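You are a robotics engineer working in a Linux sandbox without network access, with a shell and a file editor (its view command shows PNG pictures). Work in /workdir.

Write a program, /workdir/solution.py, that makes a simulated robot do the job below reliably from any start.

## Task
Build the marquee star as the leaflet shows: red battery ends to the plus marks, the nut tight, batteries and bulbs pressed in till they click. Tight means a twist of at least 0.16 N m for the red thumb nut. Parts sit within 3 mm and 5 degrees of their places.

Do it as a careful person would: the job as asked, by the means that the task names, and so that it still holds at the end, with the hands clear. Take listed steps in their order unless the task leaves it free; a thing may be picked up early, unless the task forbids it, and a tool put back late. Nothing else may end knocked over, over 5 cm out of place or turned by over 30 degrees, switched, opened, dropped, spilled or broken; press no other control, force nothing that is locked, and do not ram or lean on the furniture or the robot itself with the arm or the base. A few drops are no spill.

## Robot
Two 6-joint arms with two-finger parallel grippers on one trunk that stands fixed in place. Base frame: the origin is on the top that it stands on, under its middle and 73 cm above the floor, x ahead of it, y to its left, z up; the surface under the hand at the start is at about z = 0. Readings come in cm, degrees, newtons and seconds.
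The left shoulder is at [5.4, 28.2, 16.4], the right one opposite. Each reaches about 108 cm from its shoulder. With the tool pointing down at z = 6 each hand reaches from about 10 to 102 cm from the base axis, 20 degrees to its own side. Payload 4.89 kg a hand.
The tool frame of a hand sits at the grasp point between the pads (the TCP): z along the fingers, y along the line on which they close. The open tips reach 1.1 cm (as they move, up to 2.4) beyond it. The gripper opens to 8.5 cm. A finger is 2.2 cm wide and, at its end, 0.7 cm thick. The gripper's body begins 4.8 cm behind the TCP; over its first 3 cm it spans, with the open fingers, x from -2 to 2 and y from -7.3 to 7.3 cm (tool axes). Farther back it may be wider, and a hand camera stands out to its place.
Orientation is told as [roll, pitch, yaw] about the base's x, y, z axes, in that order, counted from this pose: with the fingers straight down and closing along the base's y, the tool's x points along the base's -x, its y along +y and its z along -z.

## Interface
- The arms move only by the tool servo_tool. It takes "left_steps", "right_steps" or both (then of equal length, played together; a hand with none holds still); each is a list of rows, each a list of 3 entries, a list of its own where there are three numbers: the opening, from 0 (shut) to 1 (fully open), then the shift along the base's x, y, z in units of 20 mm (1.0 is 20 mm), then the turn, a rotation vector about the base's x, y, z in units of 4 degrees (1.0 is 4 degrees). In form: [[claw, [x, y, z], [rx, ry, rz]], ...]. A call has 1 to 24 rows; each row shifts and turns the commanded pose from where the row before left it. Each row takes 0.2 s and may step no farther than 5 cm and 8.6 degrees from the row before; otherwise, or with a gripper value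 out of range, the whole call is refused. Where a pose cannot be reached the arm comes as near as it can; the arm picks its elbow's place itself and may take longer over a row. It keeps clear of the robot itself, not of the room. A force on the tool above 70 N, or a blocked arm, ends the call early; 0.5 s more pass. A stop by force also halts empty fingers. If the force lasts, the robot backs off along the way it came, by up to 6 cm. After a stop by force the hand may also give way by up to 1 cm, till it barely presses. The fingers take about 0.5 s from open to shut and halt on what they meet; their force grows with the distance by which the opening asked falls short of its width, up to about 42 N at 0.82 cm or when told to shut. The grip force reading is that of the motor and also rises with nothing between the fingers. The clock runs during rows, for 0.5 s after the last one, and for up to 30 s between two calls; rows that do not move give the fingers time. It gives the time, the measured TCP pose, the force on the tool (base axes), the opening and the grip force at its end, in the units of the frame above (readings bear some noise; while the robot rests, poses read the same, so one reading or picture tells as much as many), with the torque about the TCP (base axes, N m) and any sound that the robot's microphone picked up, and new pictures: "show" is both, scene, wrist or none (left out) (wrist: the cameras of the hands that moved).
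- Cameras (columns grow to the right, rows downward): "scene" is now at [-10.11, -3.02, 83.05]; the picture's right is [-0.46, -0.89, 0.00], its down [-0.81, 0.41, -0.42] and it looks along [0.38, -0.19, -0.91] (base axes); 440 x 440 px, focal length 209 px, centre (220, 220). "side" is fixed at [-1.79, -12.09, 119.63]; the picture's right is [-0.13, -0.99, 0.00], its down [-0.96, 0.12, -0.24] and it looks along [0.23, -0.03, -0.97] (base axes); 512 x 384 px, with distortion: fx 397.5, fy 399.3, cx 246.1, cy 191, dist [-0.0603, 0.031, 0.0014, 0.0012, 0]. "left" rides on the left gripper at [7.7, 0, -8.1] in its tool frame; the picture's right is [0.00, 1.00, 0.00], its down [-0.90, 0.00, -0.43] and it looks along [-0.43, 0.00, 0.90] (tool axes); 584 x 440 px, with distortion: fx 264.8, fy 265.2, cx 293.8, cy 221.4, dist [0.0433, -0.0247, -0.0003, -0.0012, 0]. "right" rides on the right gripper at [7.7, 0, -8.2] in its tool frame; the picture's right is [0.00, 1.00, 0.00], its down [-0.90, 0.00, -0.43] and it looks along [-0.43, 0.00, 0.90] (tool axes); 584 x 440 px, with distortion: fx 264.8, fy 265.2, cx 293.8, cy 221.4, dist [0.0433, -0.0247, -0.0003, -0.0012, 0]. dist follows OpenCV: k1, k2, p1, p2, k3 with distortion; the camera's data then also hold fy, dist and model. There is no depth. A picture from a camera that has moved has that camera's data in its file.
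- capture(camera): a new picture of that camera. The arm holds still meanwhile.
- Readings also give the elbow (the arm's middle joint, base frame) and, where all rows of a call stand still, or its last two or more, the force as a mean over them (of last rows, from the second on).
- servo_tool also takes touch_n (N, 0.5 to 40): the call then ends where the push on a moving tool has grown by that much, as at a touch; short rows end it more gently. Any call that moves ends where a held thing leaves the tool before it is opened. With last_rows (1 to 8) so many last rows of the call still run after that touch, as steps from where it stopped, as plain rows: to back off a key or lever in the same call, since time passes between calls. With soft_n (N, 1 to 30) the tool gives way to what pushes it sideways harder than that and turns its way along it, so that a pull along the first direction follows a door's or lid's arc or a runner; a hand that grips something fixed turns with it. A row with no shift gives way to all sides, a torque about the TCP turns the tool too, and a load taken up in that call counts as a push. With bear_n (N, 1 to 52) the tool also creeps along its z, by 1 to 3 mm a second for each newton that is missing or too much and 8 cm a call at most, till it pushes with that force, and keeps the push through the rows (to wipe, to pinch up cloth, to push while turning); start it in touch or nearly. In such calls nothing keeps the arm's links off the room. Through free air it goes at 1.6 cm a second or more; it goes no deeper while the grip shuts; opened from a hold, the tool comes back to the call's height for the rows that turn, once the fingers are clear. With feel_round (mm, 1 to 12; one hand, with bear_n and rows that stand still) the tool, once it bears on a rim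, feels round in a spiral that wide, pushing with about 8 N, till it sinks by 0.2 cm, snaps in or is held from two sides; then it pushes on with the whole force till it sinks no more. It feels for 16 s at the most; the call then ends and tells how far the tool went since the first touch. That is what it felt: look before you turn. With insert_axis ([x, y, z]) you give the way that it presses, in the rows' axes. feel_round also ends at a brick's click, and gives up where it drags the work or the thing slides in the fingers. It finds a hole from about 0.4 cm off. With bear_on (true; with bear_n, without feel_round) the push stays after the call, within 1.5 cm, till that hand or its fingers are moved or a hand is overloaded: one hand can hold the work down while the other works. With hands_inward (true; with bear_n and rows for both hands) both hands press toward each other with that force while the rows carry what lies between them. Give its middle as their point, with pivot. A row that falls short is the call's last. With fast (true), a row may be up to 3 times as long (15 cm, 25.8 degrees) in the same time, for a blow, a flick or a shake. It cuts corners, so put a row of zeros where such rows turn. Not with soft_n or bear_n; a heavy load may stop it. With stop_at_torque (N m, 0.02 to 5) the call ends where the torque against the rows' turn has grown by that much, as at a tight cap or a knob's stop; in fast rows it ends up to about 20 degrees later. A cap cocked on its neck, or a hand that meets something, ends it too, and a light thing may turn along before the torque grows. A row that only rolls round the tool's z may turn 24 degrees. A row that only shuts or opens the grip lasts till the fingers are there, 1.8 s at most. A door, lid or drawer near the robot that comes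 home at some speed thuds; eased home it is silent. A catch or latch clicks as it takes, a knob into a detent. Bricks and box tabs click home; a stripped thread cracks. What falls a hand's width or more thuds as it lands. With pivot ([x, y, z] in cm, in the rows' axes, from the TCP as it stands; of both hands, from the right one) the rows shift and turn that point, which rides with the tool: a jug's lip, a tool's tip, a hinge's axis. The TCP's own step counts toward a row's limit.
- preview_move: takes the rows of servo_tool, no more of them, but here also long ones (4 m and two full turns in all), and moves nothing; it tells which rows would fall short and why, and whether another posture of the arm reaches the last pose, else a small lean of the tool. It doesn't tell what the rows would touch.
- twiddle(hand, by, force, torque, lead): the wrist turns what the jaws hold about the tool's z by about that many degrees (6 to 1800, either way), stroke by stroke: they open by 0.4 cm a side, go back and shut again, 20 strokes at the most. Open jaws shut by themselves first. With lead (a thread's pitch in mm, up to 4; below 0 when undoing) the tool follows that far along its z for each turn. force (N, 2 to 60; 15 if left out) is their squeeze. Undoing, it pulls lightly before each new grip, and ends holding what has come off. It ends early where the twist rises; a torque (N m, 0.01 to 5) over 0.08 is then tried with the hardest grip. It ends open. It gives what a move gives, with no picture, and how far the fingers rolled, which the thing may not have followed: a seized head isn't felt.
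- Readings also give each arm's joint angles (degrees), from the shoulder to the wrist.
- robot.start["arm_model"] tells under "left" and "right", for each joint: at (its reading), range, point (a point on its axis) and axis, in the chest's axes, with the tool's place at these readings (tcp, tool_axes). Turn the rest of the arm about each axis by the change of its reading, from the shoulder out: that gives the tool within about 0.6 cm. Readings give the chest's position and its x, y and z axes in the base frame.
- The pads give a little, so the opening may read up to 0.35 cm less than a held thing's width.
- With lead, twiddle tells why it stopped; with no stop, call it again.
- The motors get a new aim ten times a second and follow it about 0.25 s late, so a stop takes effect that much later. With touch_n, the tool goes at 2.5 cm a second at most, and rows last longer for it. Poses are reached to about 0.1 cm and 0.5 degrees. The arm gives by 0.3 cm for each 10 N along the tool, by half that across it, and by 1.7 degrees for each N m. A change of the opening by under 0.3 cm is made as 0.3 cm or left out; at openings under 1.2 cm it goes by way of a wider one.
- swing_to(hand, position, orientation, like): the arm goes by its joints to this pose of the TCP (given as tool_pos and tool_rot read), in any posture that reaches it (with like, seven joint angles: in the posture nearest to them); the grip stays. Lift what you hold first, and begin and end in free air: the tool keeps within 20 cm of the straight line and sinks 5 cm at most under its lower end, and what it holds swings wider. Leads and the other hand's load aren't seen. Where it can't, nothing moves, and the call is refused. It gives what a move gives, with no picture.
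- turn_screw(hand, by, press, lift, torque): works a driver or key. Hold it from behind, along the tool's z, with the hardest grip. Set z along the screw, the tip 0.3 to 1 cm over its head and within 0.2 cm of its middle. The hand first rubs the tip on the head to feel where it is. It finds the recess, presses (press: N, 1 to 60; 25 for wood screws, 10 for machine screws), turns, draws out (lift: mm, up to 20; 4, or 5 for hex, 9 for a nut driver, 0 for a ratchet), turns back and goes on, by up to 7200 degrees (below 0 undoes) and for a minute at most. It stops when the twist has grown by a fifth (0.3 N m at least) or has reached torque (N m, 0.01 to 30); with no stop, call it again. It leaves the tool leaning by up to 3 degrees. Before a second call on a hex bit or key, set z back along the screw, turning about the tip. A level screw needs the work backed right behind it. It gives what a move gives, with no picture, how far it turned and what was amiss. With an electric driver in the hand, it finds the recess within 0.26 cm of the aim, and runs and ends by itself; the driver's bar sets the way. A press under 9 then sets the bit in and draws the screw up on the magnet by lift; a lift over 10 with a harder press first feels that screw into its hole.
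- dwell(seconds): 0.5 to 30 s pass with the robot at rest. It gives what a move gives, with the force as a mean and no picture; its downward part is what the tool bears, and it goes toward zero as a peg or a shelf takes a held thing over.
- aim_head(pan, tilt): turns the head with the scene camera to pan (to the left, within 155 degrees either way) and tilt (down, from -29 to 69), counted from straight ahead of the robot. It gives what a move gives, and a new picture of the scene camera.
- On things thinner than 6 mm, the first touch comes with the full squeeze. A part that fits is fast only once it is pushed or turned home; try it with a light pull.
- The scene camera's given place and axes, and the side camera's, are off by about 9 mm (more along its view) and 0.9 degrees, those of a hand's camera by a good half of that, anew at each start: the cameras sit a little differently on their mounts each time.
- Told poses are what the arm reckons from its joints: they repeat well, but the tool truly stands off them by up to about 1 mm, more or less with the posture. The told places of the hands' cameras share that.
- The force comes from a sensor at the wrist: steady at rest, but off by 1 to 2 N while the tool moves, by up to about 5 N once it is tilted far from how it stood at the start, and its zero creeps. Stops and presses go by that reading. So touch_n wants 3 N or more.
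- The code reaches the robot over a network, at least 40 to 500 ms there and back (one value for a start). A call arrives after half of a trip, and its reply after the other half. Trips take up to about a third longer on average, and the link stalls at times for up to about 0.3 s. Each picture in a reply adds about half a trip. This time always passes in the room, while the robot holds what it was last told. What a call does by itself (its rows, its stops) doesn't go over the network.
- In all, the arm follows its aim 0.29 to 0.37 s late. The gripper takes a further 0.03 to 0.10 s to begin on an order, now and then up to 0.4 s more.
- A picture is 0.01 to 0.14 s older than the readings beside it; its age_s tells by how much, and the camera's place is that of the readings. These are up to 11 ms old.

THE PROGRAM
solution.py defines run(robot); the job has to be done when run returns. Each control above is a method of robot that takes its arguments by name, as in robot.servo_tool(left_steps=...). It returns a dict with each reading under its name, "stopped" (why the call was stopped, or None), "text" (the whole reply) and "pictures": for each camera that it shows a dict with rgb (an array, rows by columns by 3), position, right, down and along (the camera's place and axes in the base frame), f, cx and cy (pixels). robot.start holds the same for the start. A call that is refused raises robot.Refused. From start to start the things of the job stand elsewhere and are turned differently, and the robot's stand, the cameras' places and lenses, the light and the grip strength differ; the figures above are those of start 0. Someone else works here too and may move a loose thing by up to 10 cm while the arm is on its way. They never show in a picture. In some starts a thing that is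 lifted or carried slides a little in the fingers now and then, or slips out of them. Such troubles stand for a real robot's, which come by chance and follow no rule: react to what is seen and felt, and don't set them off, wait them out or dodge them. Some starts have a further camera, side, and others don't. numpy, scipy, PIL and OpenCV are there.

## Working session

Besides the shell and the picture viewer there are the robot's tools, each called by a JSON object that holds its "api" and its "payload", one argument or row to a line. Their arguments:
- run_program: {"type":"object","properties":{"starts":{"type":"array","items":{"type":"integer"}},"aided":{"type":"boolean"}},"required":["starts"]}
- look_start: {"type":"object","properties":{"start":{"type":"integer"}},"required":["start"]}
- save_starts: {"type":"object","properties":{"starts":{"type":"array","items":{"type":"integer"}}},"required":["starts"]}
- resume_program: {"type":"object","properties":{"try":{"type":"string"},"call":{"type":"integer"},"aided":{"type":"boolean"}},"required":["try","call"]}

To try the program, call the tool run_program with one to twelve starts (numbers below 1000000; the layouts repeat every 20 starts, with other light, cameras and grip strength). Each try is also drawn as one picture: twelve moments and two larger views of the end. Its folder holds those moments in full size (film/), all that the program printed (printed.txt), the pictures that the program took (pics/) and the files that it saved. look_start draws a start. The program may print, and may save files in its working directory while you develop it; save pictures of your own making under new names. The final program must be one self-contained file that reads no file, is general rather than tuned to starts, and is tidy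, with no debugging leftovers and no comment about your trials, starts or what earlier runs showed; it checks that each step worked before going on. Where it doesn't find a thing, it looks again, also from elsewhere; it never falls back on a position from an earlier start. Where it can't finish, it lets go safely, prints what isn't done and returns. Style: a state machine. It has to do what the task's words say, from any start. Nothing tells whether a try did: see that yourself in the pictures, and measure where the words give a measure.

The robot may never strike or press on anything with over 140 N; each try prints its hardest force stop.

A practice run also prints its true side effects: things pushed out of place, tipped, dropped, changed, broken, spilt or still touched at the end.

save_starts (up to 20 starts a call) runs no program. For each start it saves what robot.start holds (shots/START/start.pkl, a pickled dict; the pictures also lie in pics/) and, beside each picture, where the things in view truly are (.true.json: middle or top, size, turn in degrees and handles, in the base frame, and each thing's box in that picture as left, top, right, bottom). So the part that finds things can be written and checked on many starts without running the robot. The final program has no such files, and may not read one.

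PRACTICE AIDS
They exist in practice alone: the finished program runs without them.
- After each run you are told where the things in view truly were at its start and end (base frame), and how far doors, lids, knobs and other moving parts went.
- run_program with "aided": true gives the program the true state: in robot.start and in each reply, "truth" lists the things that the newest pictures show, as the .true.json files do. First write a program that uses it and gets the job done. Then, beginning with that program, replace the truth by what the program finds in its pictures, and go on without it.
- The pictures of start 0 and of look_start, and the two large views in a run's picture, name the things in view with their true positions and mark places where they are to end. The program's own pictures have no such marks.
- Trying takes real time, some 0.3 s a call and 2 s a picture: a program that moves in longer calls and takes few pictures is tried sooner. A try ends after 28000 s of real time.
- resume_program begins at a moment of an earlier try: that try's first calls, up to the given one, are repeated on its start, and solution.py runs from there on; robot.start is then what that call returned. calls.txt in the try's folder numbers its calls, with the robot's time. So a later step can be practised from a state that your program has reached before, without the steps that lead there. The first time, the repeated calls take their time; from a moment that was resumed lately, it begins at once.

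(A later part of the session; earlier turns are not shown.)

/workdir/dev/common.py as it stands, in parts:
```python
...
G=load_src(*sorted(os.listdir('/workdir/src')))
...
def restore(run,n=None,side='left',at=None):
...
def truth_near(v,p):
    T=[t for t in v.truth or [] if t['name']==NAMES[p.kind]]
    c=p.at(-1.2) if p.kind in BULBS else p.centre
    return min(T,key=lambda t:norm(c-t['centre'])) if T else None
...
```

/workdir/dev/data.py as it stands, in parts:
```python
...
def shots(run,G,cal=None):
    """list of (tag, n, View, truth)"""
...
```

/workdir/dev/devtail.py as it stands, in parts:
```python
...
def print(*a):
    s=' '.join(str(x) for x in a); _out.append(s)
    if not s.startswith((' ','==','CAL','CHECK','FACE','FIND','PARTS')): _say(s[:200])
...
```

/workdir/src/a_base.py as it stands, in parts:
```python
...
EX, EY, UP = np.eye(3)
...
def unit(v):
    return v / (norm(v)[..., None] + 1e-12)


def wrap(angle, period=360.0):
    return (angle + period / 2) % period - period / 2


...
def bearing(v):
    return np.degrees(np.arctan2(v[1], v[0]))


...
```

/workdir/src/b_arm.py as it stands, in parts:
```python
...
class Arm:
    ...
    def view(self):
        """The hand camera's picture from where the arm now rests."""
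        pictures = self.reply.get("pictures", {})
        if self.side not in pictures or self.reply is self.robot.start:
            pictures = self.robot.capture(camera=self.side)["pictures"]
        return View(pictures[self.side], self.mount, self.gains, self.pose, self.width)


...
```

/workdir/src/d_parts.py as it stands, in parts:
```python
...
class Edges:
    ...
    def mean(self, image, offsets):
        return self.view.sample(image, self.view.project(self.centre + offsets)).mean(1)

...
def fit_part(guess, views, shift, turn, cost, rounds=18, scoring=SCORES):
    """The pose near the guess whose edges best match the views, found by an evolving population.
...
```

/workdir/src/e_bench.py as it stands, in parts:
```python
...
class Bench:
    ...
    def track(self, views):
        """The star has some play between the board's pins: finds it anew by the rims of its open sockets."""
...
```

```bash
cd /workdir; cat src/e_bench.py; cat dev/devtail.py; cat build.sh resume.sh; cat dev/common.py; cat dev/t26.py
```

```text
# ---------------------------------------------------------------- the bench round the tray (tray's frame)

BOARD_LOW, BOARD_HIGH = vec(-13.55, -41.9, -9.0), vec(42.0, 41.9, BOARD_TOP)
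LEAFLET_FOOT, LEAFLET_HALF, LEAFLET_RISE, ROOM_WALL = 18.8, 21.0, 29.7 * direction(0, 60.5), 43.5
CUPS = np.array([(-2.02 + 6.05 * i, 17.4 + 5.45 * j, 0) for i in range(2) for j in range(5)])
PINS = np.array([(x, y, 0) for x in (-10.2, -8.4) for y in (18.1, 22.0, 25.9, 29.8)])
KEEPER_PEG = vec(-7.95, 37.5, 0)


def columns(feet, heights, radius):
    return balls(np.reshape(feet, (-1, 1, 3)) * (EX + EY) + np.outer(heights, UP), radius)


FIXTURES = np.vstack([
    columns(CUPS, [1.5, 2.1], 1.1), columns([circle(cup, 0.75, 8) for cup in CUPS], [2.85], 0.36),
    columns(PINS, [1.3, 1.8], 0.33), columns(KEEPER_PEG, [1.3, 2.0, 2.6], 0.45),
    columns(circle(0 * UP, 7.5, 5, 36), [1.7, 2.6], 0.65),
    balls([line(foot, foot + LEAFLET_RISE, 1.3) for foot in
           line(vec(LEAFLET_FOOT + 0.9, -20.3, BOARD_TOP), vec(LEAFLET_FOOT + 0.9, 20.3, BOARD_TOP), 1.3)], 1.0)])
WALL_AND_STUD = np.vstack([columns(star_outline(13.6, 6.55, 0, 0.45), [2.0, 2.9, WALL_TOP - 0.25], 0.25),
                           columns(0 * UP, np.arange(3.6, STUD_TOP, 0.47), 0.32)])
TRAY_INSIDE = np.vstack([
    columns([circle(socket, 0.6, 6) for socket in SOCKETS], [2.0, SOCKET_TOP - 0.28], 0.28),
    columns(POSTS, [2.0, SOCKET_TOP - 0.4], 0.4), columns(0 * UP, [1.7, 2.3, 2.9], 0.45),
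    columns([(x + side, y, 0) for x in (-2.03, 2.03) for side in (-0.9, 0.9) for y in (-1.85, -1.55, 1.55, 1.85)],
            [1.6, 2.0], 0.17),
    columns([(x + side, y, 0) for x in (-2.03, 2.03) for side in (-0.4, 0, 0.4) for y in (-2.8, 2.8)], [1.9, 2.5], 0.17)])
FACE_BOSS = columns(circle(0 * UP, 1.05, 12), [FACE_TOP + 0.4, FACE_TOP + 1.05], 0.35)

# The gripper as boxes: x from and to, y from and to (from the pad's face or the middle), height over the tips.
FINGER_BOXES = np.array([(-1.1, 1.1, 0, 0.75, 0, 3.8), (-0.8, 0.8, 0, 1.4, 1.2, 3.8),
                         (-1.35, 1.35, 0, 2.2, 3.0, 4.0), (-1.4, 1.4, 0, 3.1, 3.8, 5.5)])
BODY_BOXES = np.array([(-2.0, 2.0, 1.0, 7.0, 5.3, 10), (-2.0, 2.0, -1, 7.0, 7.0, 10),
                       (-5.7, 3.9, -1, 3.9, 10, 24), (3.9, 10.0, -1, 4.5, 9.5, 14)])


def hand_boxes(opening):
    """Middles and half sizes of the boxes of one half of the gripper, in the tool's frame."""
    boxes = np.vstack([FINGER_BOXES + opening / 2 * vec(0, 0, 1, 1, 0, 0), BODY_BOXES]).reshape(-1, 3, 2)
    boxes[:, 2] = np.where(np.arange(len(boxes)) < len(boxes) - 3, tip_reach(opening), 2.4)[:, None] - boxes[:, 2]
    return boxes.mean(2), np.ptp(boxes, axis=2) / 2


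def box_distance(offset, half):
    beyond = np.abs(offset) - half
    return norm(np.maximum(beyond, 0)) + np.minimum(beyond.max(-1), 0)


def hand_gap(pose, opening, things):
    """The least distance between the gripper and a set of balls (3 at the most)."""
    middles, halves = hand_boxes(opening)
    local = (things[:, :3] - pose.p) @ pose.R
    local[:, 1] = np.abs(local[:, 1])
    near = box_distance(local - vec(2, 0, -10), vec(8, 8, 13)) < 4
    return (box_distance(local[near, None] - middles, halves).min(1) - things[near, 3]).min(initial=3.0)


def inside_star(points, tip=13.4, notch=6.4):
    turn = np.radians(np.abs(wrap(np.degrees(np.arctan2(points[..., 1], points[..., 0])), 72)))
    reach = np.hypot(points[..., 0], points[..., 1])
    edge = notch * direction(36) - tip * EX
    return (reach * np.cos(turn) - tip) * edge[1] - reach * np.sin(turn) * edge[0] < 0


class Bench:
    """What stands on the table: the board with its fixtures, the loose parts and the fitted ones."""

    def __init__(self, tray):
        self.tray, self.star, self.loose, self.fitted, self.face_on = tray, tray, [], [], False

    def track(self, views):
        """The star has some play between the board's pins: finds it anew by the rims of its open sockets."""
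        rims = SOCKETS + self.face_on * (FACE_TOP - SOCKET_TOP) * UP
        rims = [rim for rim in rims if all(norm(self.star.from_base(part.centre) - rim) > 2.5 for part in self.fitted)]
        found = [(view, rim, find_ring(view, view.ink if self.face_on else view.white, self.star.to_base(rim), 0.6))
                 for view in views for rim in rims]
        found = [entry for entry in found if entry[2] is not None]

        def moved(q):
            return Frame(self.star.origin + q * (EX + EY), self.star.yaw + q[2])

        def misfit(q):
            return np.concatenate([view.project(moved(q).to_base(rim)) - pixel for view, rim, pixel in found]
                                  + [q * (1.0, 1.0, 0.3)])

        q = least_squares(misfit, np.zeros(3), loss="soft_l1").x
        print("  TRACK", len(found), q, np.abs(misfit(q)).max().round(2), self.tray.from_base(moved(q).origin), round(moved(q).yaw - self.tray.yaw, 2))
        self.star = moved(q)

    def height_over_ground(self, points):
        local = self.tray.from_base(points)
        board = box_distance(local - (BOARD_LOW + BOARD_HIGH) / 2, (BOARD_HIGH - BOARD_LOW) / 2)
        star = np.where(inside_star(local), local[..., 2] - (FACE_TOP if self.face_on else TRAY_FLOOR), np.inf)
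        return np.minimum(np.minimum(local[..., 2], board), star)

    def ground(self, point):
        local = self.tray.from_base(point)
        if inside_star(local):
            return FACE_TOP if self.face_on else TRAY_FLOOR
        return BOARD_TOP if np.all((BOARD_LOW < local)[:2] & (local < BOARD_HIGH)[:2]) else 0.0

    def off_star(self, point):
        return not inside_star(self.tray.from_base(point), 16.0, 7.4)

    def unrest(self, kind, centres, axes):
        """How far poses are from lying at rest: as low as may be, but not in the ground."""
        points = body(kind, centres, axes)
        gap = (self.height_over_ground(points) - BODIES[kind][:, 3]).min(-1)
        return 0.12 * (points[..., 2].mean(-1) - gap) + 0.08 * np.abs(gap) + 0.2 * np.maximum(-gap - 0.15, 0)

    def leaflet_hides(self, view, point):
        eye, point = self.tray.from_base([view.eye, point])
        normal = unit(np.cross(EY, LEAFLET_RISE))
        near, far = (np.array([eye, point]) - vec(LEAFLET_FOOT, 0, BOARD_TOP)) @ normal
        return near * far < 0 and abs((eye + (point - eye) * near / (near - far))[1]) < LEAFLET_HALF + 0.5

    def showing(self, place, views):
        return [view for view in views if view.sees(place, 2.5) and not self.leaflet_hides(view, place)]

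    def obstacles(self, skip=None):
        fixed = [(self.tray, FIXTURES), (self.star, WALL_AND_STUD), (self.star, FACE_BOSS if self.face_on else TRAY_INSIDE)]
        parts = [part.balls for part in self.loose + self.fitted if part is not skip]
        return np.vstack([balls(frame.to_base(things[:, :3]), things[:, 3]) for frame, things in fixed] + parts)

    def clearance(self, arm, poses, opening, skip=None, held=None):
        """For each pose, the room left round the hand, the wrist and a held part (3 at the most).

        Room under the fingertips counts threefold, since heights are known best.
        """
        things = self.obstacles(skip)
        middles, halves = hand_boxes(opening)
        corners = (middles[:, None] + halves[:, None] * np.array(list(product((-1, 1), repeat=3)))).reshape(-1, 3)
        corners = np.vstack([corners, corners * (1, -1, 1)])
        room = []
        for pose in poses:
            centre, across, axis = arm.wrist(pose)
            own = balls([centre - back * axis - aside * arm.inward * across
                         for back, aside in ((-1, 0), (5, 0), (11, 0), (10, 6.5), (10, 13))], 5.8)
            if held:
                own = np.vstack([own, held.carried(pose).balls])
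            gaps = [hand_gap(pose, opening, things),
                    (cdist(things[:, :3], own[:, :3]) - things[:, 3:] - own[:, 3]).min()]
            own = np.vstack([own, balls(pose.p + corners @ pose.R.T, 0.0)])
            gaps.append(3 * (self.height_over_ground(own[:, :3]) - own[:, 3]).min())
            gaps.append((ROOM_WALL - self.tray.from_base(own[:, :3])[:, 0] - own[:, 3]).min())
            room.append(min(gaps))
        return np.array(room)

    def identify(self, kind, place, views):
        """The part of this kind that lies at the place, or None."""
        views = sorted(self.showing(place, views), key=lambda view: norm(view.eye - place))[:3]
        if not views:
            return None

        def unrest(*pose):
            return self.unrest(*pose) * (3 if len(views) == 1 else 1)

        axis, turn = (UP, 0.3) if kind in DISCS else (0 * UP, 1.0)
        first = fit_part(Part(kind, place, axis), views, 0.7, turn, unrest, 14)
        second = fit_part(Part(kind, first.centre, axis), views, 0.12 if kind in BULBS else 0.5, turn, unrest, 14)
        part = fit_part(max(first, second, key=lambda p: p.score), views, 0.15, 0.25, unrest, 14)
        if kind in DISCS and angle_between(part.axis, UP) < 15:
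            flat = fit_part(Part(kind, part.centre, UP), views, 0.15, 0.0, unrest, 14)
            part = flat if flat.score > part.score - 0.06 else part
        return part if part.score > LEAST_SCORE[kind] else None

    def update(self, views, wanted, stray=None):
        """Brings the list of loose parts up to date, at the wanted places that the views show.

        On the star itself only a stray part of the kind named is looked for.
        """
        def examined(kind, place):
            return wanted(place) and (kind == stray or self.off_star(place))

        self.loose = [part for part in self.loose
                      if not (examined(part.kind, part.centre) and self.showing(part.centre, views))]
        for colour, size, kinds in SIGNS:
            spots = [(view, spot) for view in views for spot in view.spots(getattr(view, colour), size, 1.7)]
            tried = []
            for view, spot in sorted(spots, key=lambda s: norm(s[0].eye - s[1])):
                spot = view.at_height(spot, self.ground(view.at_height(spot, FACE_TOP)) + 0.9)
                known = self.loose + self.fitted
                if (self.leaflet_hides(view, spot)
                        or any((norm(b[:, :3] - spot) - b[:, 3]).min() < 0.3 for b in [p.balls for p in known] + tried)):
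                    continue
                tried.append(balls(spot, 0.3))
                parts = [self.identify(kind, spot, views) for kind in kinds if examined(kind, spot)]
                best = max(filter(None, parts), key=lambda part: part.score, default=None)
                if best and all(norm(best.centre - other.centre) > 1.3 for other in known):
                    self.loose.append(best)




# ---- development logging
import pickle, time, traceback
np.set_printoptions(suppress=True, precision=2, linewidth=170)
_out=[]; _say=print
def print(*a):
    s=' '.join(str(x) for x in a); _out.append(s)
    if not s.startswith((' ','==','CAL','CHECK','FACE','FIND','PARTS')): _say(s[:200])
LOG=[]; TAG=['']; ROB=[None]
class Logged:
    def __init__(s,r):
        s._r=r; s.start=r.start; s.Refused=r.Refused; s.n=0; s.truth=r.start.get('truth'); s.t=0; ROB[0]=s
    def __getattr__(s,name):
        f=getattr(s._r,name)
        def call(**kw):
            try: rep=f(**kw)
            except s.Refused as e:
                print('    REFUSED',name,str(e)[:200]); raise
            s.n+=1
            light={k:v for k,v in rep.items() if k!='pictures'}
            light['pictures']={c:{a:b for a,b in p.items() if a!='rgb'} for c,p in rep.get('pictures',{}).items()}
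            LOG.append((s.n,TAG[0],name,kw,light))
            s.t=rep.get('t',s.t)
            if rep.get('truth'): s.truth=rep['truth']
            extra=[l for l in rep['text'].split('\n') if not l.startswith(('left_','right_','chest','head','t:','stops so','left joints','right joints','every row'))]
            side='right' if 'right_steps' in kw else 'left'
            opts={k:v for k,v in kw.items() if k in('touch_n','bear_n','feel_round','stop_at_torque')}
            if name=='preview_move':
                if extra: print(f'    [{s.n}] no:',' | '.join(extra)[:110])
            elif extra or opts or (name=='servo_tool' and len(kw[side+'_steps'])==1):
                print(f'    [{s.n} {s.t}]',opts or name[:7],rep.get(side+'_tool_pos'),'F',rep.get(side+'_wrist_force'),'w',rep.get(side+'_grip_width'),' | '.join(extra)[:300].replace("the force on the tool changed by as much as was asked; the commanded pose now lies on the row's line, as far along as the tool got",'touch'))
            return rep
        return call
def rep(a,tag=''): print(f'  {tag} [{a.robot.n}]',a.pose.p,a.reading('tool_rot'),'F',a.reading('wrist_force'),'M',a.reading('moment'),'w',a.width,a.reading('gripper_force'))
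NAMES={'keeper':'battery keeper','battery':'teal battery','nut':'red thumb nut','rosette':'glitter rosette','red bulb':'red bulb','gold bulb':'gold bulb','face':'star face'}
def truth_of(p):
    T=[t for t in ROB[0].truth or [] if t['name']==NAMES[p.kind]]
    if not T: return ''
    c=p.at(-1.2) if p.kind in BULBS else p.centre
    t=min(T,key=lambda t:norm(c-t['centre']))
    return f"true {t['centre']} err {c-t['centre']} tilt {t.get('tilt')} yaw {t['yaw']} z {t.get('foot_top_z')}"
def _wrap_state(name):
    f=getattr(Job,name)
    def g(self):
        TAG[0]=f"{self.step.name if self.step else ''}:{name}"
        if name!='next_step': print(f'== {TAG[0]} [{ROB[0].n} {ROB[0].t}]')
        r=f(self)
        if name=='locate' and self.step.kind!='face' and r is State.TAKE: p=self.step.part; print('  part',p.centre,p.axis,round(p.score,2),truth_of(p))
        if name=='check': print('  goal',self.step.goal.centre,truth_of(self.step.goal))
        return r
    setattr(Job,name,g)
for _s in State:
    if _s is not State.END: _wrap_state(_s.name.lower())
_lih=Worker.look_in_hand
def look_in_hand(self,view):
    b=self.held; _lih(self,view); h=self.held; p=h.carried(self.arm.pose)
    print(f'  inhand [{ROB[0].n}]',h.centre,h.axis,'moved',h.centre-b.centre,round(angle_between(h.axis,b.axis),1),'s',round(h.score,2),'lean,yaw',norm(lean_and_yaw(self.arm.pose.R)[0]).round(),lean_and_yaw(self.arm.pose.R)[1].round(),truth_of(p))
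    LOG.append((ROB[0].n,'inhand','note',{'before':(b.kind,b.centre,b.axis),'after':(h.centre,h.axis,h.score)},{'pictures':{}}))
Worker.look_in_hand=look_in_hand
PROBE=True
def TORQUE_PROBE(step):
    if not (PROBE and step.fast): return
    a=step.arm; a.grip(0.0); rep(a,'probe0'); y0=lean_and_yaw(a.pose.R)[1]
    a.follow([Pose(a.aim.p,rotation(-k*0.5*UP)@a.aim.R) for k in range(1,13)],stop_at_torque=0.17); rep(a,'probe1')
    a.grip(a.width+1.0)
RESUME=None; STATES={}; STOP_AFTER=None
def _dump(job):
    P=lambda L:[(p.kind,p.centre,p.axis,p.score) for p in L]
    STATES[ROB[0].n]=dict(model=ROB[0].start['arm_model'],left=len(job.steps),active=job.active,
        arms={s:(a.mount,a.gains,tuple(a.aim),a.aim_weight,a.opening) for s,a in job.arms.items()},
        benches={s:((w.bench.tray.origin,w.bench.tray.yaw),(w.bench.star.origin,w.bench.star.yaw),P(w.bench.loose),P(w.bench.fitted),w.bench.face_on) for s,w in job.workers.items()})
_ns=Job.next_step
def next_step(self):
    _dump(self); print(f'== next [{ROB[0].n}]')
    if STOP_AFTER and self.step and self.step.name==STOP_AFTER: return State.END
    return _ns(self)
Job.next_step=next_step
def _restore(job):
    d=RESUME; job.steps=job.steps[len(job.steps)-d['left']:]; job.active=d['active']
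    for s,(m,g,aim,w,o) in d['arms'].items(): a=job.arms[s]; a.mount,a.gains,a.aim,a.aim_weight,a.opening=m,g,Pose(*aim),w,o
    t,st,lo,fi,fo=d['benches']['left']
    b=Bench(Frame(*t)); b.star=Frame(*st); b.loose=[Part(*p) for p in lo]; b.fitted=[Part(*p) for p in fi]; b.face_on=fo; job.bench=b
    for s in d['benches']: job.workers[s]=Worker(job.arms[s],b)
    job.find_tray=lambda: State.NEXT_STEP
def run(robot):
    robot=Logged(robot); t0=time.time()
    if RESUME: robot.start=dict(robot.start,arm_model=RESUME['model']); robot.n=RESUME['n']
    job=Job(robot)
    if RESUME: _restore(job)
    try: job.run()
    except Exception: _say(traceback.format_exc()[-600:])
    open('log.txt','w').write('\n'.join(_out)+'\n')
    pickle.dump(STATES,open('states.pkl','wb')); pickle.dump(LOG,open('log.pkl','wb'))
    if 'left' in job.workers:
        T=job.workers['left'].bench.tray
        pickle.dump({s:(a.mount,a.gains) for s,a in job.arms.items()}|{'tray':(T.origin,T.yaw)},open('cal.pkl','wb'))
    print('real',round(time.time()-t0),'sim',robot.t,'calls',robot.n,'left',[s.name for s in job.steps][:1],len(job.steps))
#!/bin/bash
cd /workdir
if [ "$1" = final ]; then cat src/*.py > solution.py; else cat src/*.py dev/devtail.py $2 > solution.py; fi
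python -m py_compile solution.py && (python -m pyflakes solution.py 2>/dev/null | head)
#!/bin/bash
# usage: resume.sh RUN CALL [stop after step]
cd /workdir
python - "$@" <<'P'
import pickle,sys,base64
S=pickle.load(open(f'runs/{sys.argv[1]}/states.pkl','rb')); n=int(sys.argv[2]); d=S[n]; d['n']=n
open('dev/resume.py','w').write(f"\nimport base64\nRESUME=pickle.loads(base64.b64decode({base64.b64encode(pickle.dumps(d))!r}))\nSTOP_AFTER={sys.argv[3] if len(sys.argv)>3 else None!r}\n")
P
./build.sh dev dev/resume.py
import sys; sys.path.insert(0,'/workdir/dev')
from data import *
G=load_src(*sorted(os.listdir('/workdir/src')))
globals().update({k:v for k,v in G.items() if not k.startswith('__') and k!='run'})
np.set_printoptions(suppress=True,precision=2,linewidth=170)
def outline_pts(p,v):
    e=Edges(v,p.centre[None],p.axis[None],0); pts=[]
    def circ(al,r): return (e.centre+al*e.axis+r*e.radial(np.arange(0,360,12)))[0]
    if p.kind in BULBS:
        pts=[(e.centre+1.12*e.radial(np.arange(0,360,10),np.cross(e.sight,e.side)))[0],circ(-1.09,.86),circ(-1.59,.86),circ(-3.58,.45)]
    elif p.kind=='battery': pts=[circ(a,.7) for a in(-2.45,1.0,2.45)]
    elif p.kind=='nut': pts=[circ(.65,1.23),circ(-.3,1.23),circ(.65,.28)]
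    elif p.kind=='rosette': pts=[circ(.3,2.12),circ(-.3,2.12),circ(.45,.335)]
    elif p.kind=='keeper':
        l=unit(np.cross(UP,p.axis)); t=p.centre+.2*np.cross(p.axis,l)
        c=[t+a*2.9*p.axis+b*.9*l for a,b in((1,1),(1,-1),(-1,-1),(-1,1),(1,1))]
        pts=[line(a,b,.2) for a,b in zip(c,c[1:])]+[t+.48*(np.cos(a)*l+np.sin(a)*p.axis)[None] for a in np.arange(20)*np.pi/10]
    return np.vstack(pts)
def crop(v,centre,half=70,z=3,parts=(),pts=(),g=1.25):
    u=v.project(centre).round().astype(int); im=cv2.copyMakeBorder(bgr(v.rgb,g),300,300,300,300,0)
    u=np.clip(u,-200,[780,640])
    im=cv2.resize(im[u[1]+300-half:u[1]+300+half,u[0]+300-half:u[0]+300+half],None,fx=z,fy=z,interpolation=cv2.INTER_CUBIC)
    cols=[(0,255,0),(255,255,0),(255,0,255)]
    for k,P in enumerate([outline_pts(p,v) for p in parts]+list(pts)):
        for q in (v.project(P)-u+half+.5)*z-.5: cv2.circle(im,tuple(int(round(x)) for x in q),1,cols[k%3],-1)
    return im
def inhand(run):
    """(view, before, after)"""
    V,cal=shots(run,G); log=pickle.load(open(f'/workdir/runs/{run}/log.pkl','rb')); out=[]
    for n,tag,name,kw,r in log:
        if tag=='inhand':
            v=[v for v in V if v.n<=n][-1]; k=kw['before'][0]
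            out.append((v,Part(*kw['before']),Part(k,*kw['after'])))
    return out
class FakeRobot:
    class Refused(Exception): pass
    def __init__(s,start): s.start=start
    def preview_move(s,**k): return {'text':'every row is in reach'}
def restore(run,n=None,side='left',at=None):
    S=pickle.load(open(f'/workdir/runs/{run}/states.pkl','rb')); d=S[max(k for k in S if n is None or k<=n)]
    log=pickle.load(open(f'/workdir/runs/{run}/log.pkl','rb'))
    r=[r for m,t,nm,kw,r in log if 'left_tool_pos' in r and (n is None or m<=n)][-1]
    arm=Arm(FakeRobot(dict(r,arm_model=d['model'])),side); arm.mount,arm.gains=d['arms'][side][:2]
    t,st,lo,fi,fo=d['benches'][side]
    b=Bench(Frame(*t)); b.star=Frame(*st); b.loose=[Part(*p) for p in lo]; b.fitted=[Part(*p) for p in fi]; b.face_on=fo
    w=Worker(arm,b); step=leaflet()[-d['left']]; step.begin(w)
    return w,step
NAMES={'keeper':'battery keeper','battery':'teal battery','nut':'red thumb nut','rosette':'glitter rosette','red bulb':'red bulb','gold bulb':'gold bulb','face':'star face'}
def truth_near(v,p):
    T=[t for t in v.truth or [] if t['name']==NAMES[p.kind]]
    c=p.at(-1.2) if p.kind in BULBS else p.centre
    return min(T,key=lambda t:norm(c-t['centre'])) if T else None
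def first_looks(runs):
    """first in-hand look after each take: (run, view, expected, fitted)"""
    out=[]
    for run in runs:
        log=pickle.load(open(f'/workdir/runs/{run}/log.pkl','rb')); takes=[n for n,tag,*_ in log if tag.endswith(':take')]; last=None
        for v,b,a in inhand(run):
            t=max(n for n in takes if n<v.n)
            if t!=last: out.append((run,v,b,a))
            last=t
    return out
from common import *
ims=[]
for run in sorted(glob.glob('runs/01[47]_*')):
    run=run[5:]; V,_=shots(run,G); vs=[v for v in V if v.tag=='keeper:check'][-2:]
    w,step=restore(run,vs[0].n); w.bench.track(vs); g=step.goal; t=truth_near(vs[0],g)
    a=fit_part(g,vs,.25,.08,lambda k,c,ax:5*np.abs(ax[:,2])+.5*np.abs(c[:,2]-g.centre[2]))
    bs=[x['yaw'] for x in vs[0].truth if 'teal' in x['name']]
    print(run,'fit',round(wrap(bearing(a.axis),180),1),'true',t['yaw']+90,'star',round(w.bench.star.yaw,1),np.mean(bs)+90,a.score.round(2),a.centre-g.centre)
    if run in('017_start22','017_start30','017_start26'): ims+=[crop(v,g.centre,60,3,[a],g=1.6) for v in vs]
sheet(ims,3)
```

```bash
cd /workdir; ls runs | tail -20; for r in runs/017_*; do echo $r; grep -A9 "== keeper:take" $r/log.txt | cut -c1-150 | head -8; done
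```

```text
014_start0
014_start1
014_start2
014_start4
014_start5
014_start9
015_start5
016_start5
017_start21
017_start22
017_start23
017_start24
017_start26
017_start27
017_start28
017_start30
017_start31
017_start32
017_start33
017_start34
runs/017_start21
== keeper:take [119 200.7]
    [123 208.7] {'touch_n': 4.0} [25.29, 15.49, 3.81] F [-0.2, -0.8, -0.1] w 2.48 
    [124 210.0] servo_t [25.25, 15.56, 3.81] F [-0.3, 3.3, 0.6] w 1.8 
== keeper:fit [125 212.2]
  inhand [127] [ 0.02 -0.05  2.01] [-1.    0.01 -0.06] moved [ 0.02 -0.05 -0.01] 3.1 s 0.6 lean,yaw 0.0 0.0 true [33.1, -22.1, 8.8] err [ 0.13  0.06 -
  TRACK 8 [-0.01 -0.05  0.05] 0.34 [-0.04 -0.09  0.  ] 0.05
    [129 224.4] {'touch_n': 4.0} [33.4, -21.95, 5.07] F [-0.2, 0.6, 2.1] w 1.8 
    [130 226.1] servo_t [33.35, -21.92, 4.95] F [-0.1, 1.1, 0.1] w 2.28 
runs/017_start22
== keeper:take [106 235.8]
    [110 244.8] {'touch_n': 4.0} [25.12, 5.4, 3.94] F [-0.2, -0.5, 0.2] w 3.29 
    [111 246.2] servo_t [25.11, 5.5, 3.9] F [0.0, 0.4, 0.3] w 1.8 
== keeper:fit [112 248.7]
  inhand [114] [0.05 0.   2.04] [-1.    0.02 -0.06] moved [0.05 0.   0.02] 3.4 s 0.63 lean,yaw 0.0 0.0 true [33.2, -32.0, 8.7] err [-0.17 -0.02 -0.06]
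  TRACK 9 [-0.05  0.05  0.01] 0.8 [0.01 0.08 0.  ] -0.02
    [116 262.3] {'touch_n': 4.0} [33.26, -31.99, 5.1] F [-0.8, 0.2, 2.5] w 1.8 
    [117 263.8] servo_t [33.24, -31.96, 4.93] F [0.0, -0.4, 0.3] w 2.23 
runs/017_start23
== keeper:take [177 288.4]
    [181 296.2] {'touch_n': 4.0} [25.23, 5.44, 3.89] F [0.3, -0.1, 0.4] w 3.28 
    [182 297.3] servo_t [25.2, 5.51, 3.88] F [0.0, 2.7, 1.2] w 1.79 
== keeper:fit [183 299.5]
  inhand [185] [-0.02 -0.07  2.04] [1.   0.02 0.05] moved [-0.02 -0.07  0.02] 3.2 s 0.6 lean,yaw 0.0 -0.0 true [33.2, -32.0, 8.7] err [ 0.04 -0.05 -0.
  TRACK 9 [-0.    0.03 -0.01] 0.56 [-0.   -0.01  0.  ] 0.0
    [187 311.6] {'touch_n': 4.0} [33.35, -31.93, 5.51] F [0.8, -0.9, 2.0] w 1.79 stopped in row 24 (left hand): touch
    [188 321.0] {'bear_n': 8, 'feel_round': 4} [33.31, -32.24, 4.99] F [0.5, -0.2, 1.5] w 1.79 the left tool went since the first touch: [-0.04, -0.32
runs/017_start24
== keeper:take [77 166.8]
    [81 174.7] {'touch_n': 4.0} [25.28, 15.5, 3.81] F [0.6, 0.6, 0.1] w 3.29 
    [82 175.9] servo_t [25.27, 15.49, 3.82] F [0.3, -0.1, 0.9] w 1.8 
== keeper:fit [83 178.1]
  inhand [85] [0.01 0.02 2.01] [1.   0.01 0.07] moved [ 0.01  0.02 -0.01] 3.9 s 0.55 lean,yaw 0.0 0.0 true [33.2, -21.9, 8.8] err [ 0.07  0.03 -0.12] 
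  TRACK 8 [-0.01  0.03 -0.08] 0.3 [-0.03  0.03  0.  ] -0.12
    [87 190.8] {'touch_n': 4.0} [33.47, -21.94, 5.39] F [0.3, 0.2, 1.2] w 1.8 stopped in row 24 (left hand): touch
    [88 200.5] {'bear_n': 8, 'feel_round': 4} [33.39, -22.25, 4.89] F [0.5, -0.8, 1.7] w 1.8 the left tool went since the first touch: [-0.06, -0.31, 
runs/017_start26
== keeper:take [90 154.0]
    [94 162.1] {'touch_n': 4.0} [25.27, 5.62, 3.75] F [-1.4, 0.1, -0.4] w 3.28 
    [95 163.2] servo_t [25.3, 5.51, 3.78] F [-0.8, -2.8, -0.6] w 1.8 
== keeper:fit [96 165.2]
  inhand [98] [0.05 0.12 1.95] [ 1.   -0.02  0.05] moved [ 0.05  0.12 -0.08] 2.7 s 0.65 lean,yaw 0.0 -0.0 true [33.1, -31.8, 8.9] err [ 0.07  0.08 -0.
  TRACK 9 [-0.01  0.04 -0.08] 0.23 [0.   0.11 0.  ] -0.23
    [100 177.0] {'touch_n': 4.0} [33.4, -31.9, 4.88] F [-0.6, 0.6, 0.3] w 1.8 
    [101 178.0] servo_t [33.41, -31.9, 4.87] F [-0.7, 0.7, -0.4] w 2.29 
runs/017_start27
== keeper:take [91 215.0]
    [95 223.3] {'touch_n': 4.0} [25.13, 15.61, 3.87] F [0.6, 0.1, 0.2] w 3.28 
    [96 224.6] servo_t [25.11, 15.57, 4.01] F [-1.0, 0.2, 4.9] w 1.8 
== keeper:fit [97 227.0]
  inhand [99] [0.11 0.12 2.01] [ 1.   -0.01  0.06] moved [ 0.11  0.12 -0.01] 3.2 s 0.61 lean,yaw 0.0 -0.0 true [33.1, -21.9, 8.8] err [-0.1   0.14 -0.
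  TRACK 8 [-0.08  0.01 -0.08] 0.47 [-0.1  0.1  0. ] -0.15
    [101 239.9] {'touch_n': 4.0} [33.28, -21.99, 5.52] F [0.2, -0.1, 0.3] w 1.8 stopped in row 24 (left hand): touch
    [102 250.1] {'bear_n': 8, 'feel_round': 4} [33.25, -22.16, 4.96] F [0.4, -0.1, 0.4] w 1.8 the left tool went since the first touch: [-0.03, -0.2, 
runs/017_start28
== keeper:take [160 268.9]
    [164 276.4] {'touch_n': 4.0} [20.16, 5.38, 3.75] F [-0.4, 0.1, -0.5] w 3.31 
    [165 277.6] servo_t [20.15, 5.48, 3.77] F [0.2, 3.1, 0.2] w 1.8 
== keeper:fit [166 279.7]
  inhand [168] [-0.01 -0.05  1.89] [ 1.   -0.02  0.05] moved [-0.01 -0.05 -0.13] 3.2 s 0.57 lean,yaw 0.0 -0.0 true [28.1, -32.0, 8.9] err [-0.08 -0.12
  TRACK 8 [-0.05 -0.01  0.23] 0.37 [-0.1   0.06  0.  ] 0.15
    [170 291.7] {'touch_n': 4.0} [28.08, -32.0, 4.93] F [0.3, 1.0, 2.4] w 1.8 
    [171 293.5] servo_t [28.11, -31.97, 4.85] F [0.4, -0.1, 0.8] w 2.23 
runs/017_start30
== keeper:take [76 154.8]
    [80 162.2] {'touch_n': 4.0} [25.21, 15.42, 3.8] F [-0.8, 0.4, 1.1] w 3.26 
    [81 163.2] servo_t [25.19, 15.49, 3.85] F [-1.0, 2.6, 2.2] w 1.8 
== keeper:fit [82 165.3]
  inhand [84] [ 0.08 -0.11  2.06] [ 1.   -0.    0.05] moved [ 0.08 -0.11  0.04] 2.2 s 0.62 lean,yaw 1.0 -0.0 true [33.2, -22.0, 8.9] err [-0.07 -0.12 
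  TRACK 9 [-0.04 -0.09 -0.05] 0.36 [-0.09 -0.12  0.  ] 0.04
    [86 177.2] {'touch_n': 4.0} [33.3, -22.09, 5.44] F [0.4, 0.0, 1.8] w 1.8 stopped in row 24 (left hand): touch
    [87 187.9] {'bear_n': 8, 'feel_round': 4} [32.97, -22.01, 4.88] F [1.5, -0.1, 1.4] w 1.8 the left tool went since the first touch: [-0.33, 0.08, -
runs/017_start31
== keeper:take [77 173.6]
    [81 181.9] {'touch_n': 4.0} [25.22, 15.47, 3.82] F [0.0, 0.0, 0.1] w 3.28 
    [82 183.4] servo_t [25.2, 15.49, 3.85] F [-0.3, 0.7, 1.1] w 1.79 
== keeper:fit [83 185.7]
  inhand [85] [0.01 0.03 2.03] [ 1.   -0.01  0.05] moved [0.01 0.03 0.01] 2.9 s 0.59 lean,yaw 0.0 0.0 true [33.3, -21.9, 8.8] err [-0.06  0.03 -0.14] 
  TRACK 8 [-0.02  0.02 -0.01] 0.29 [0.01 0.03 0.  ] 0.0
    [87 198.6] {'touch_n': 4.0} [33.34, -21.93, 5.0] F [0.3, 0.2, 2.1] w 1.79 
    [88 199.8] servo_t [33.34, -21.93, 4.99] F [0.2, 0.1, 0.5] w 2.24 
runs/017_start32
== keeper:take [97 236.8]
    [101 246.8] {'touch_n': 4.0} [25.19, 15.39, 3.85] F [0.2, -0.3, 0.5] w 3.28 
    [102 248.3] servo_t [25.15, 15.5, 3.83] F [-1.0, 2.9, 1.0] w 1.8 
== keeper:fit [103 250.8]
  inhand [105] [ 0.   -0.04  2.  ] [ 1.   -0.01  0.07] moved [ 0.   -0.04 -0.02] 3.9 s 0.61 lean,yaw 0.0 0.0 true [33.0, -22.2, 8.9] err [-0.05 -0.01 
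  TRACK 8 [-0.02  0.02  0.01] 0.52 [-0.09 -0.02  0.  ] -0.04
    [107 264.5] {'touch_n': 4.0} [33.12, -22.1, 5.44] F [0.3, -0.8, 1.2] w 1.8 stopped in row 24 (left hand): touch
    [108 275.1] {'bear_n': 8, 'feel_round': 4} [33.01, -21.98, 4.87] F [0.5, -0.8, 0.7] w 1.8 the left tool went since the first touch: [-0.11, 0.14, 
runs/017_start33
== keeper:take [95 194.4]
    [99 202.8] {'touch_n': 4.0} [25.22, 15.44, 3.63] F [0.6, -0.2, 0.5] w 3.28 
    [100 204.0] servo_t [25.23, 15.5, 3.63] F [0.3, 3.0, 1.5] w 1.8 
== keeper:fit [101 206.2]
  inhand [103] [ 0.   -0.09  1.91] [ 1.   -0.    0.06] moved [ 0.   -0.09 -0.12] 3.1 s 0.6 lean,yaw 0.0 0.0 true [33.2, -22.0, 9.0] err [ 0.02 -0.09 -
  TRACK 8 [ 0.1   0.03 -0.19] 0.16 [0.1  0.03 0.  ] -0.19
    [105 218.7] {'touch_n': 4.0} [33.48, -21.91, 5.24] F [0.3, 0.4, 1.0] w 1.8 stopped in row 24 (left hand): touch
    [106 227.5] {'bear_n': 8, 'feel_round': 4} [33.14, -22.19, 4.74] F [0.7, 1.3, 1.0] w 1.8 the left tool went since the first touch: [-0.33, -0.27, 
runs/017_start34
== keeper:take [76 157.9]
    [80 165.4] {'touch_n': 4.0} [25.17, 15.37, 3.89] F [0.3, -0.5, -0.1] w 3.26 
    [81 166.6] servo_t [25.18, 15.38, 4.09] F [-0.4, 0.7, 6.7] w 1.79 
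== keeper:fit [82 168.7]
  inhand [84] [ 0.06 -0.1   2.05] [1.   0.   0.06] moved [ 0.06 -0.1   0.03] 3.4 s 0.61 lean,yaw 1.0 -0.0 true [33.2, -22.0, 8.8] err [-0.16 -0.13 -0.
  TRACK 8 [-0.06 -0.02 -0.07] 0.41 [-0.05 -0.01  0.  ] -0.03
    [86 180.8] {'touch_n': 4.0} [33.24, -21.99, 5.11] F [0.1, 0.0, 3.0] w 1.79 
    [87 182.4] servo_t [33.25, -22.01, 4.99] F [0.5, -0.4, 0.6] w 2.27 
```

```bash
cd /workdir; python dev/t26.py
```

```text
  TRACK 18 [-0.02  0.02  0.04] 0.33 [-0.04  0.07  0.  ] 0.03
014_start0 fit 1.3 true -1.0 star 0.1 0.0 0.48 [ 0.05 -0.05 -0.  ]
  TRACK 18 [-0.15  0.04 -0.01] 0.5 [-0.11  0.16  0.  ] -0.01
014_start1 fit -0.5 true 2.0 star 0.0 0.0 0.51 [ 0.    0.04 -0.  ]
  TRACK 18 [-0.14 -0.32 -0.09] 0.43 [-0.07 -0.18  0.  ] -0.06
014_start2 fit 1.2 true 1.0 star 0.0 0.0 0.5 [ 0.   -0.03 -0.  ]
  TRACK 18 [-0.02  0.    0.01] 0.47 [0.03 0.05 0.  ] 0.1
014_start4 fit 1.4 true -1.0 star 0.2 0.5 0.49 [ 0.05 -0.03  0.  ]
  TRACK 18 [-0.06 -0.08  0.04] 0.47 [-0.19  0.02  0.  ] 0.16
014_start5 fit 0.2 true 0.0 star 0.2 0.0 0.56 [0. 0. 0.]
  TRACK 18 [-0.15  0.05 -0.04] 0.32 [ 0.17  0.07 -0.02] 0.02
014_start9 fit 1.7 true -1.0 star 0.0 -0.5 0.52 [0.05 0.   0.  ]
  TRACK 18 [-0.02 -0.03  0.06] 0.43 [-0.05 -0.08  0.  ] 0.06
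017_start21 fit 1.1 true -2.0 star 0.1 -0.5 0.53 [0.05 0.02 0.  ]
  TRACK 18 [-0.03  0.04  0.03] 0.33 [0.03 0.07 0.  ] 0.01
017_start22 fit -2.2 true -4.0 star -0.1 -0.5 0.5 [ 0.04 -0.03  0.  ]
  TRACK 18 [ 0.   -0.16 -0.09] 1.06 [-0.  -0.2  0. ] -0.07
017_start23 fit 0.6 true 0.0 star -0.2 1.0 0.45 [ 0.04 -0.03 -0.  ]
  TRACK 18 [ 0.03 -0.15 -0.01] 0.64 [ 0.01 -0.15  0.  ] -0.05
017_start24 fit -0.2 true 0.0 star -0.1 -0.5 0.51 [0.01 0.05 0.  ]
  TRACK 18 [-0.02  0.03 -0.04] 0.56 [-0.01  0.1   0.  ] -0.19
017_start26 fit 0.3 true -2.0 star 0.0 0.0 0.51 [ 0.06 -0.04  0.  ]
  TRACK 18 [-0.03 -0.25 -0.02] 0.67 [-0.05 -0.16  0.  ] -0.09
017_start27 fit -1.6 true -2.0 star 0.0 -1.0 0.51 [ 0.04 -0.   -0.  ]
  TRACK 18 [-0.05  0.01  0.22] 0.42 [-0.1   0.08  0.  ] 0.14
017_start28 fit -0.0 true -1.0 star 0.2 1.5 0.5 [ 0.01 -0.03  0.  ]
  TRACK 18 [-0.12  0.03  0.29] 0.57 [-0.17 -0.    0.  ] 0.38
017_start30 fit 2.1 true 1.0 star 0.4 0.0 0.47 [0.02 0.   0.  ]
  TRACK 18 [-0.02 -0.01  0.02] 0.82 [0.01 0.   0.  ] 0.03
017_start31 fit 1.5 true -1.0 star -0.0 0.0 0.51 [ 0.04  0.02 -0.  ]
  TRACK 18 [-0.1   0.07 -0.05] 0.48 [-0.17  0.04  0.  ] -0.1
017_start32 fit -0.4 true 0.0 star -0.1 -0.5 0.5 [-0.01  0.07 -0.  ]
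  TRACK 18 [-0.05 -0.13 -0.33] 0.39 [-0.05 -0.12  0.  ] -0.33
017_start33 fit 1.1 true 1.0 star -0.4 -1.5 0.51 [-0.02 -0.04 -0.  ]
  TRACK 18 [-0.02 -0.02 -0.05] 0.78 [-0.02 -0.01  0.  ] -0.01
017_start34 fit -0.1 true 0.0 star -0.1 0.0 0.52 [ 0.03 -0.    0.  ]
```

View /workdir/view/a.png

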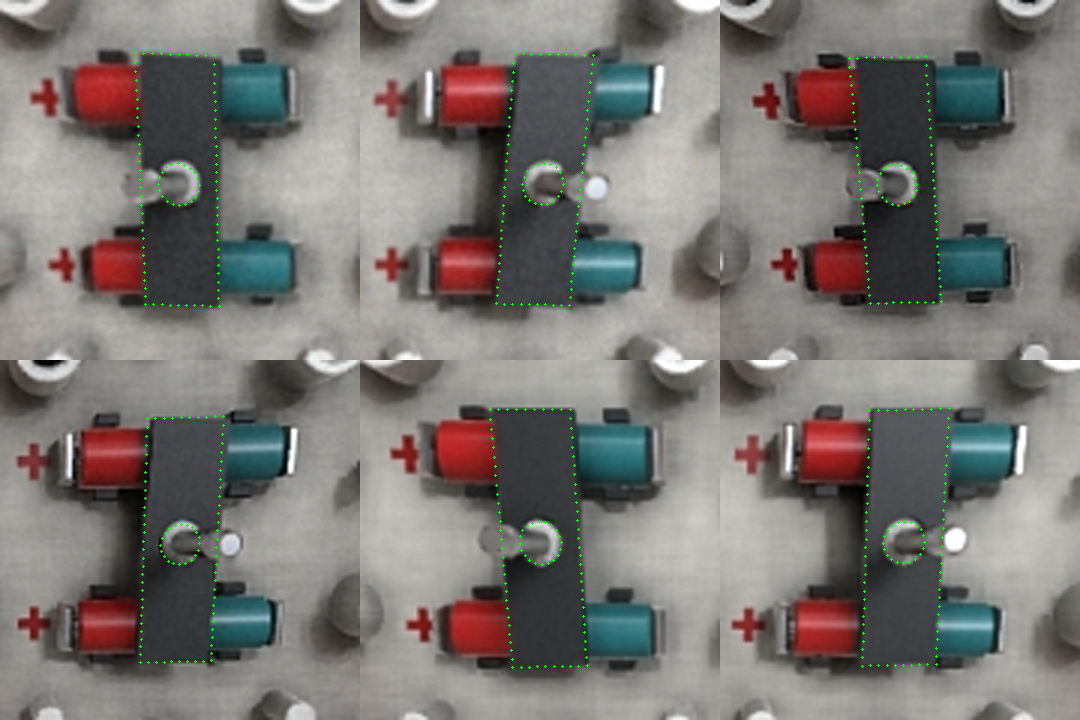

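```bash
cd /workdir; cat > dev/t27.py <<'E'
from common import *
G['print']=lambda *a:None
def sharp(contrast, scale):
    size = np.abs(contrast).max(2)
    return (size / (size + scale)).mean(1)
def ks(e,w=0.9,scale=0.8):
    level = unit(np.cross(UP, e.axis))
    top = e.centre + 0.2 * np.cross(e.axis, level)
    along, across = np.linspace(-2.7, 2.7, 19)[:, None] * e.axis, np.linspace(-0.7, 0.7, 5)[:, None] * level
    rims = [(top + along + w * way * level, way * level) for way in (1, -1)]
    rims += [(top + across + 2.9 * way * e.axis, way * e.axis) for way in (1, -1)]
    o=[sharp(e.across(e.view.tones, points, outward + 0 * points),scale) for points, outward in rims]
    return 0.35*(o[0]+o[1])+0.15*(o[2]+o[3])
D=[]
for run in sorted(glob.glob('runs/01[47]_*')):
    run=run[5:]; V,_=shots(run,G); vs=[v for v in V if v.tag=='keeper:check'][-2:]
    w,step=restore(run,vs[0].n); w.bench.track(vs); g=step.goal; t=truth_near(vs[0],g); D.append((run,vs,g,t))
for name,sc in [('old',keeper_score)]+[(f'{w} {s}',lambda e,w=w,s=s:ks(e,w,s)) for w in (0.88,0.9,0.93) for s in (0.4,1.0)]:
    E=[];S=[]
    for run,vs,g,t in D:
        a=fit_part(g,vs,.25,.08,lambda k,c,ax:5*np.abs(ax[:,2])+.5*np.abs(c[:,2]-g.centre[2]),scoring={'keeper':sc})
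        E.append(wrap(bearing(a.axis)-t['yaw']-90,180)); S.append(a.score)
    print(name,np.round(E,1),np.mean(E).round(2),np.std(E).round(2),np.min(S).round(2))
E
python dev/t27.py
```

```text
old [ 2.3 -2.5  0.2  2.4  0.2  2.7  3.1  1.8  0.6 -0.2  2.3  0.4  1.   1.1  2.5 -0.4  0.1 -0.1] 0.97 1.4 0.45
0.88 0.4 [ 0.6  0.1  0.9 -0.   0.5  0.1  0.5  0.3 -0.6  0.4 -0.1  1.3  0.9 -0.4 -0.6 -0.3 -0.5  0.4] 0.18 0.52 0.43
0.88 1.0 [ 0.8 -0.4  0.9 -0.1  0.4  0.2  0.4  0.9 -0.4  0.4  0.1  1.3  1.  -0.4 -0.4 -0.1 -0.2  0.3] 0.26 0.54 0.24
0.9 0.4 [ 0.6 -0.2  0.8  0.2  0.3  0.1  0.3  0.7 -0.2  0.8 -0.1  1.3  1.  -0.1 -0.1  0.1  0.   0.3] 0.32 0.43 0.44
0.9 1.0 [ 0.7 -0.5  0.7  0.3  0.2  0.2  0.3  0.7 -0.4  0.1 -0.2  1.3  0.9 -0.4 -0.1  0.  -0.3  0.2] 0.22 0.47 0.25
0.93 0.4 [ 1.1 -0.6  0.7  0.   0.1  0.4  0.5  0.6 -0.   0.1  0.1  1.2  1.2 -0.1  0.5  0.1 -0.7  0.5] 0.32 0.52 0.45
0.93 1.0 [ 1.  -1.4  0.8  0.1 -0.   0.6  0.6  0.9 -0.1 -0.   0.2  0.8  1.1 -0.4  0.2 -0.3 -0.6  0.5] 0.22 0.63 0.26
```

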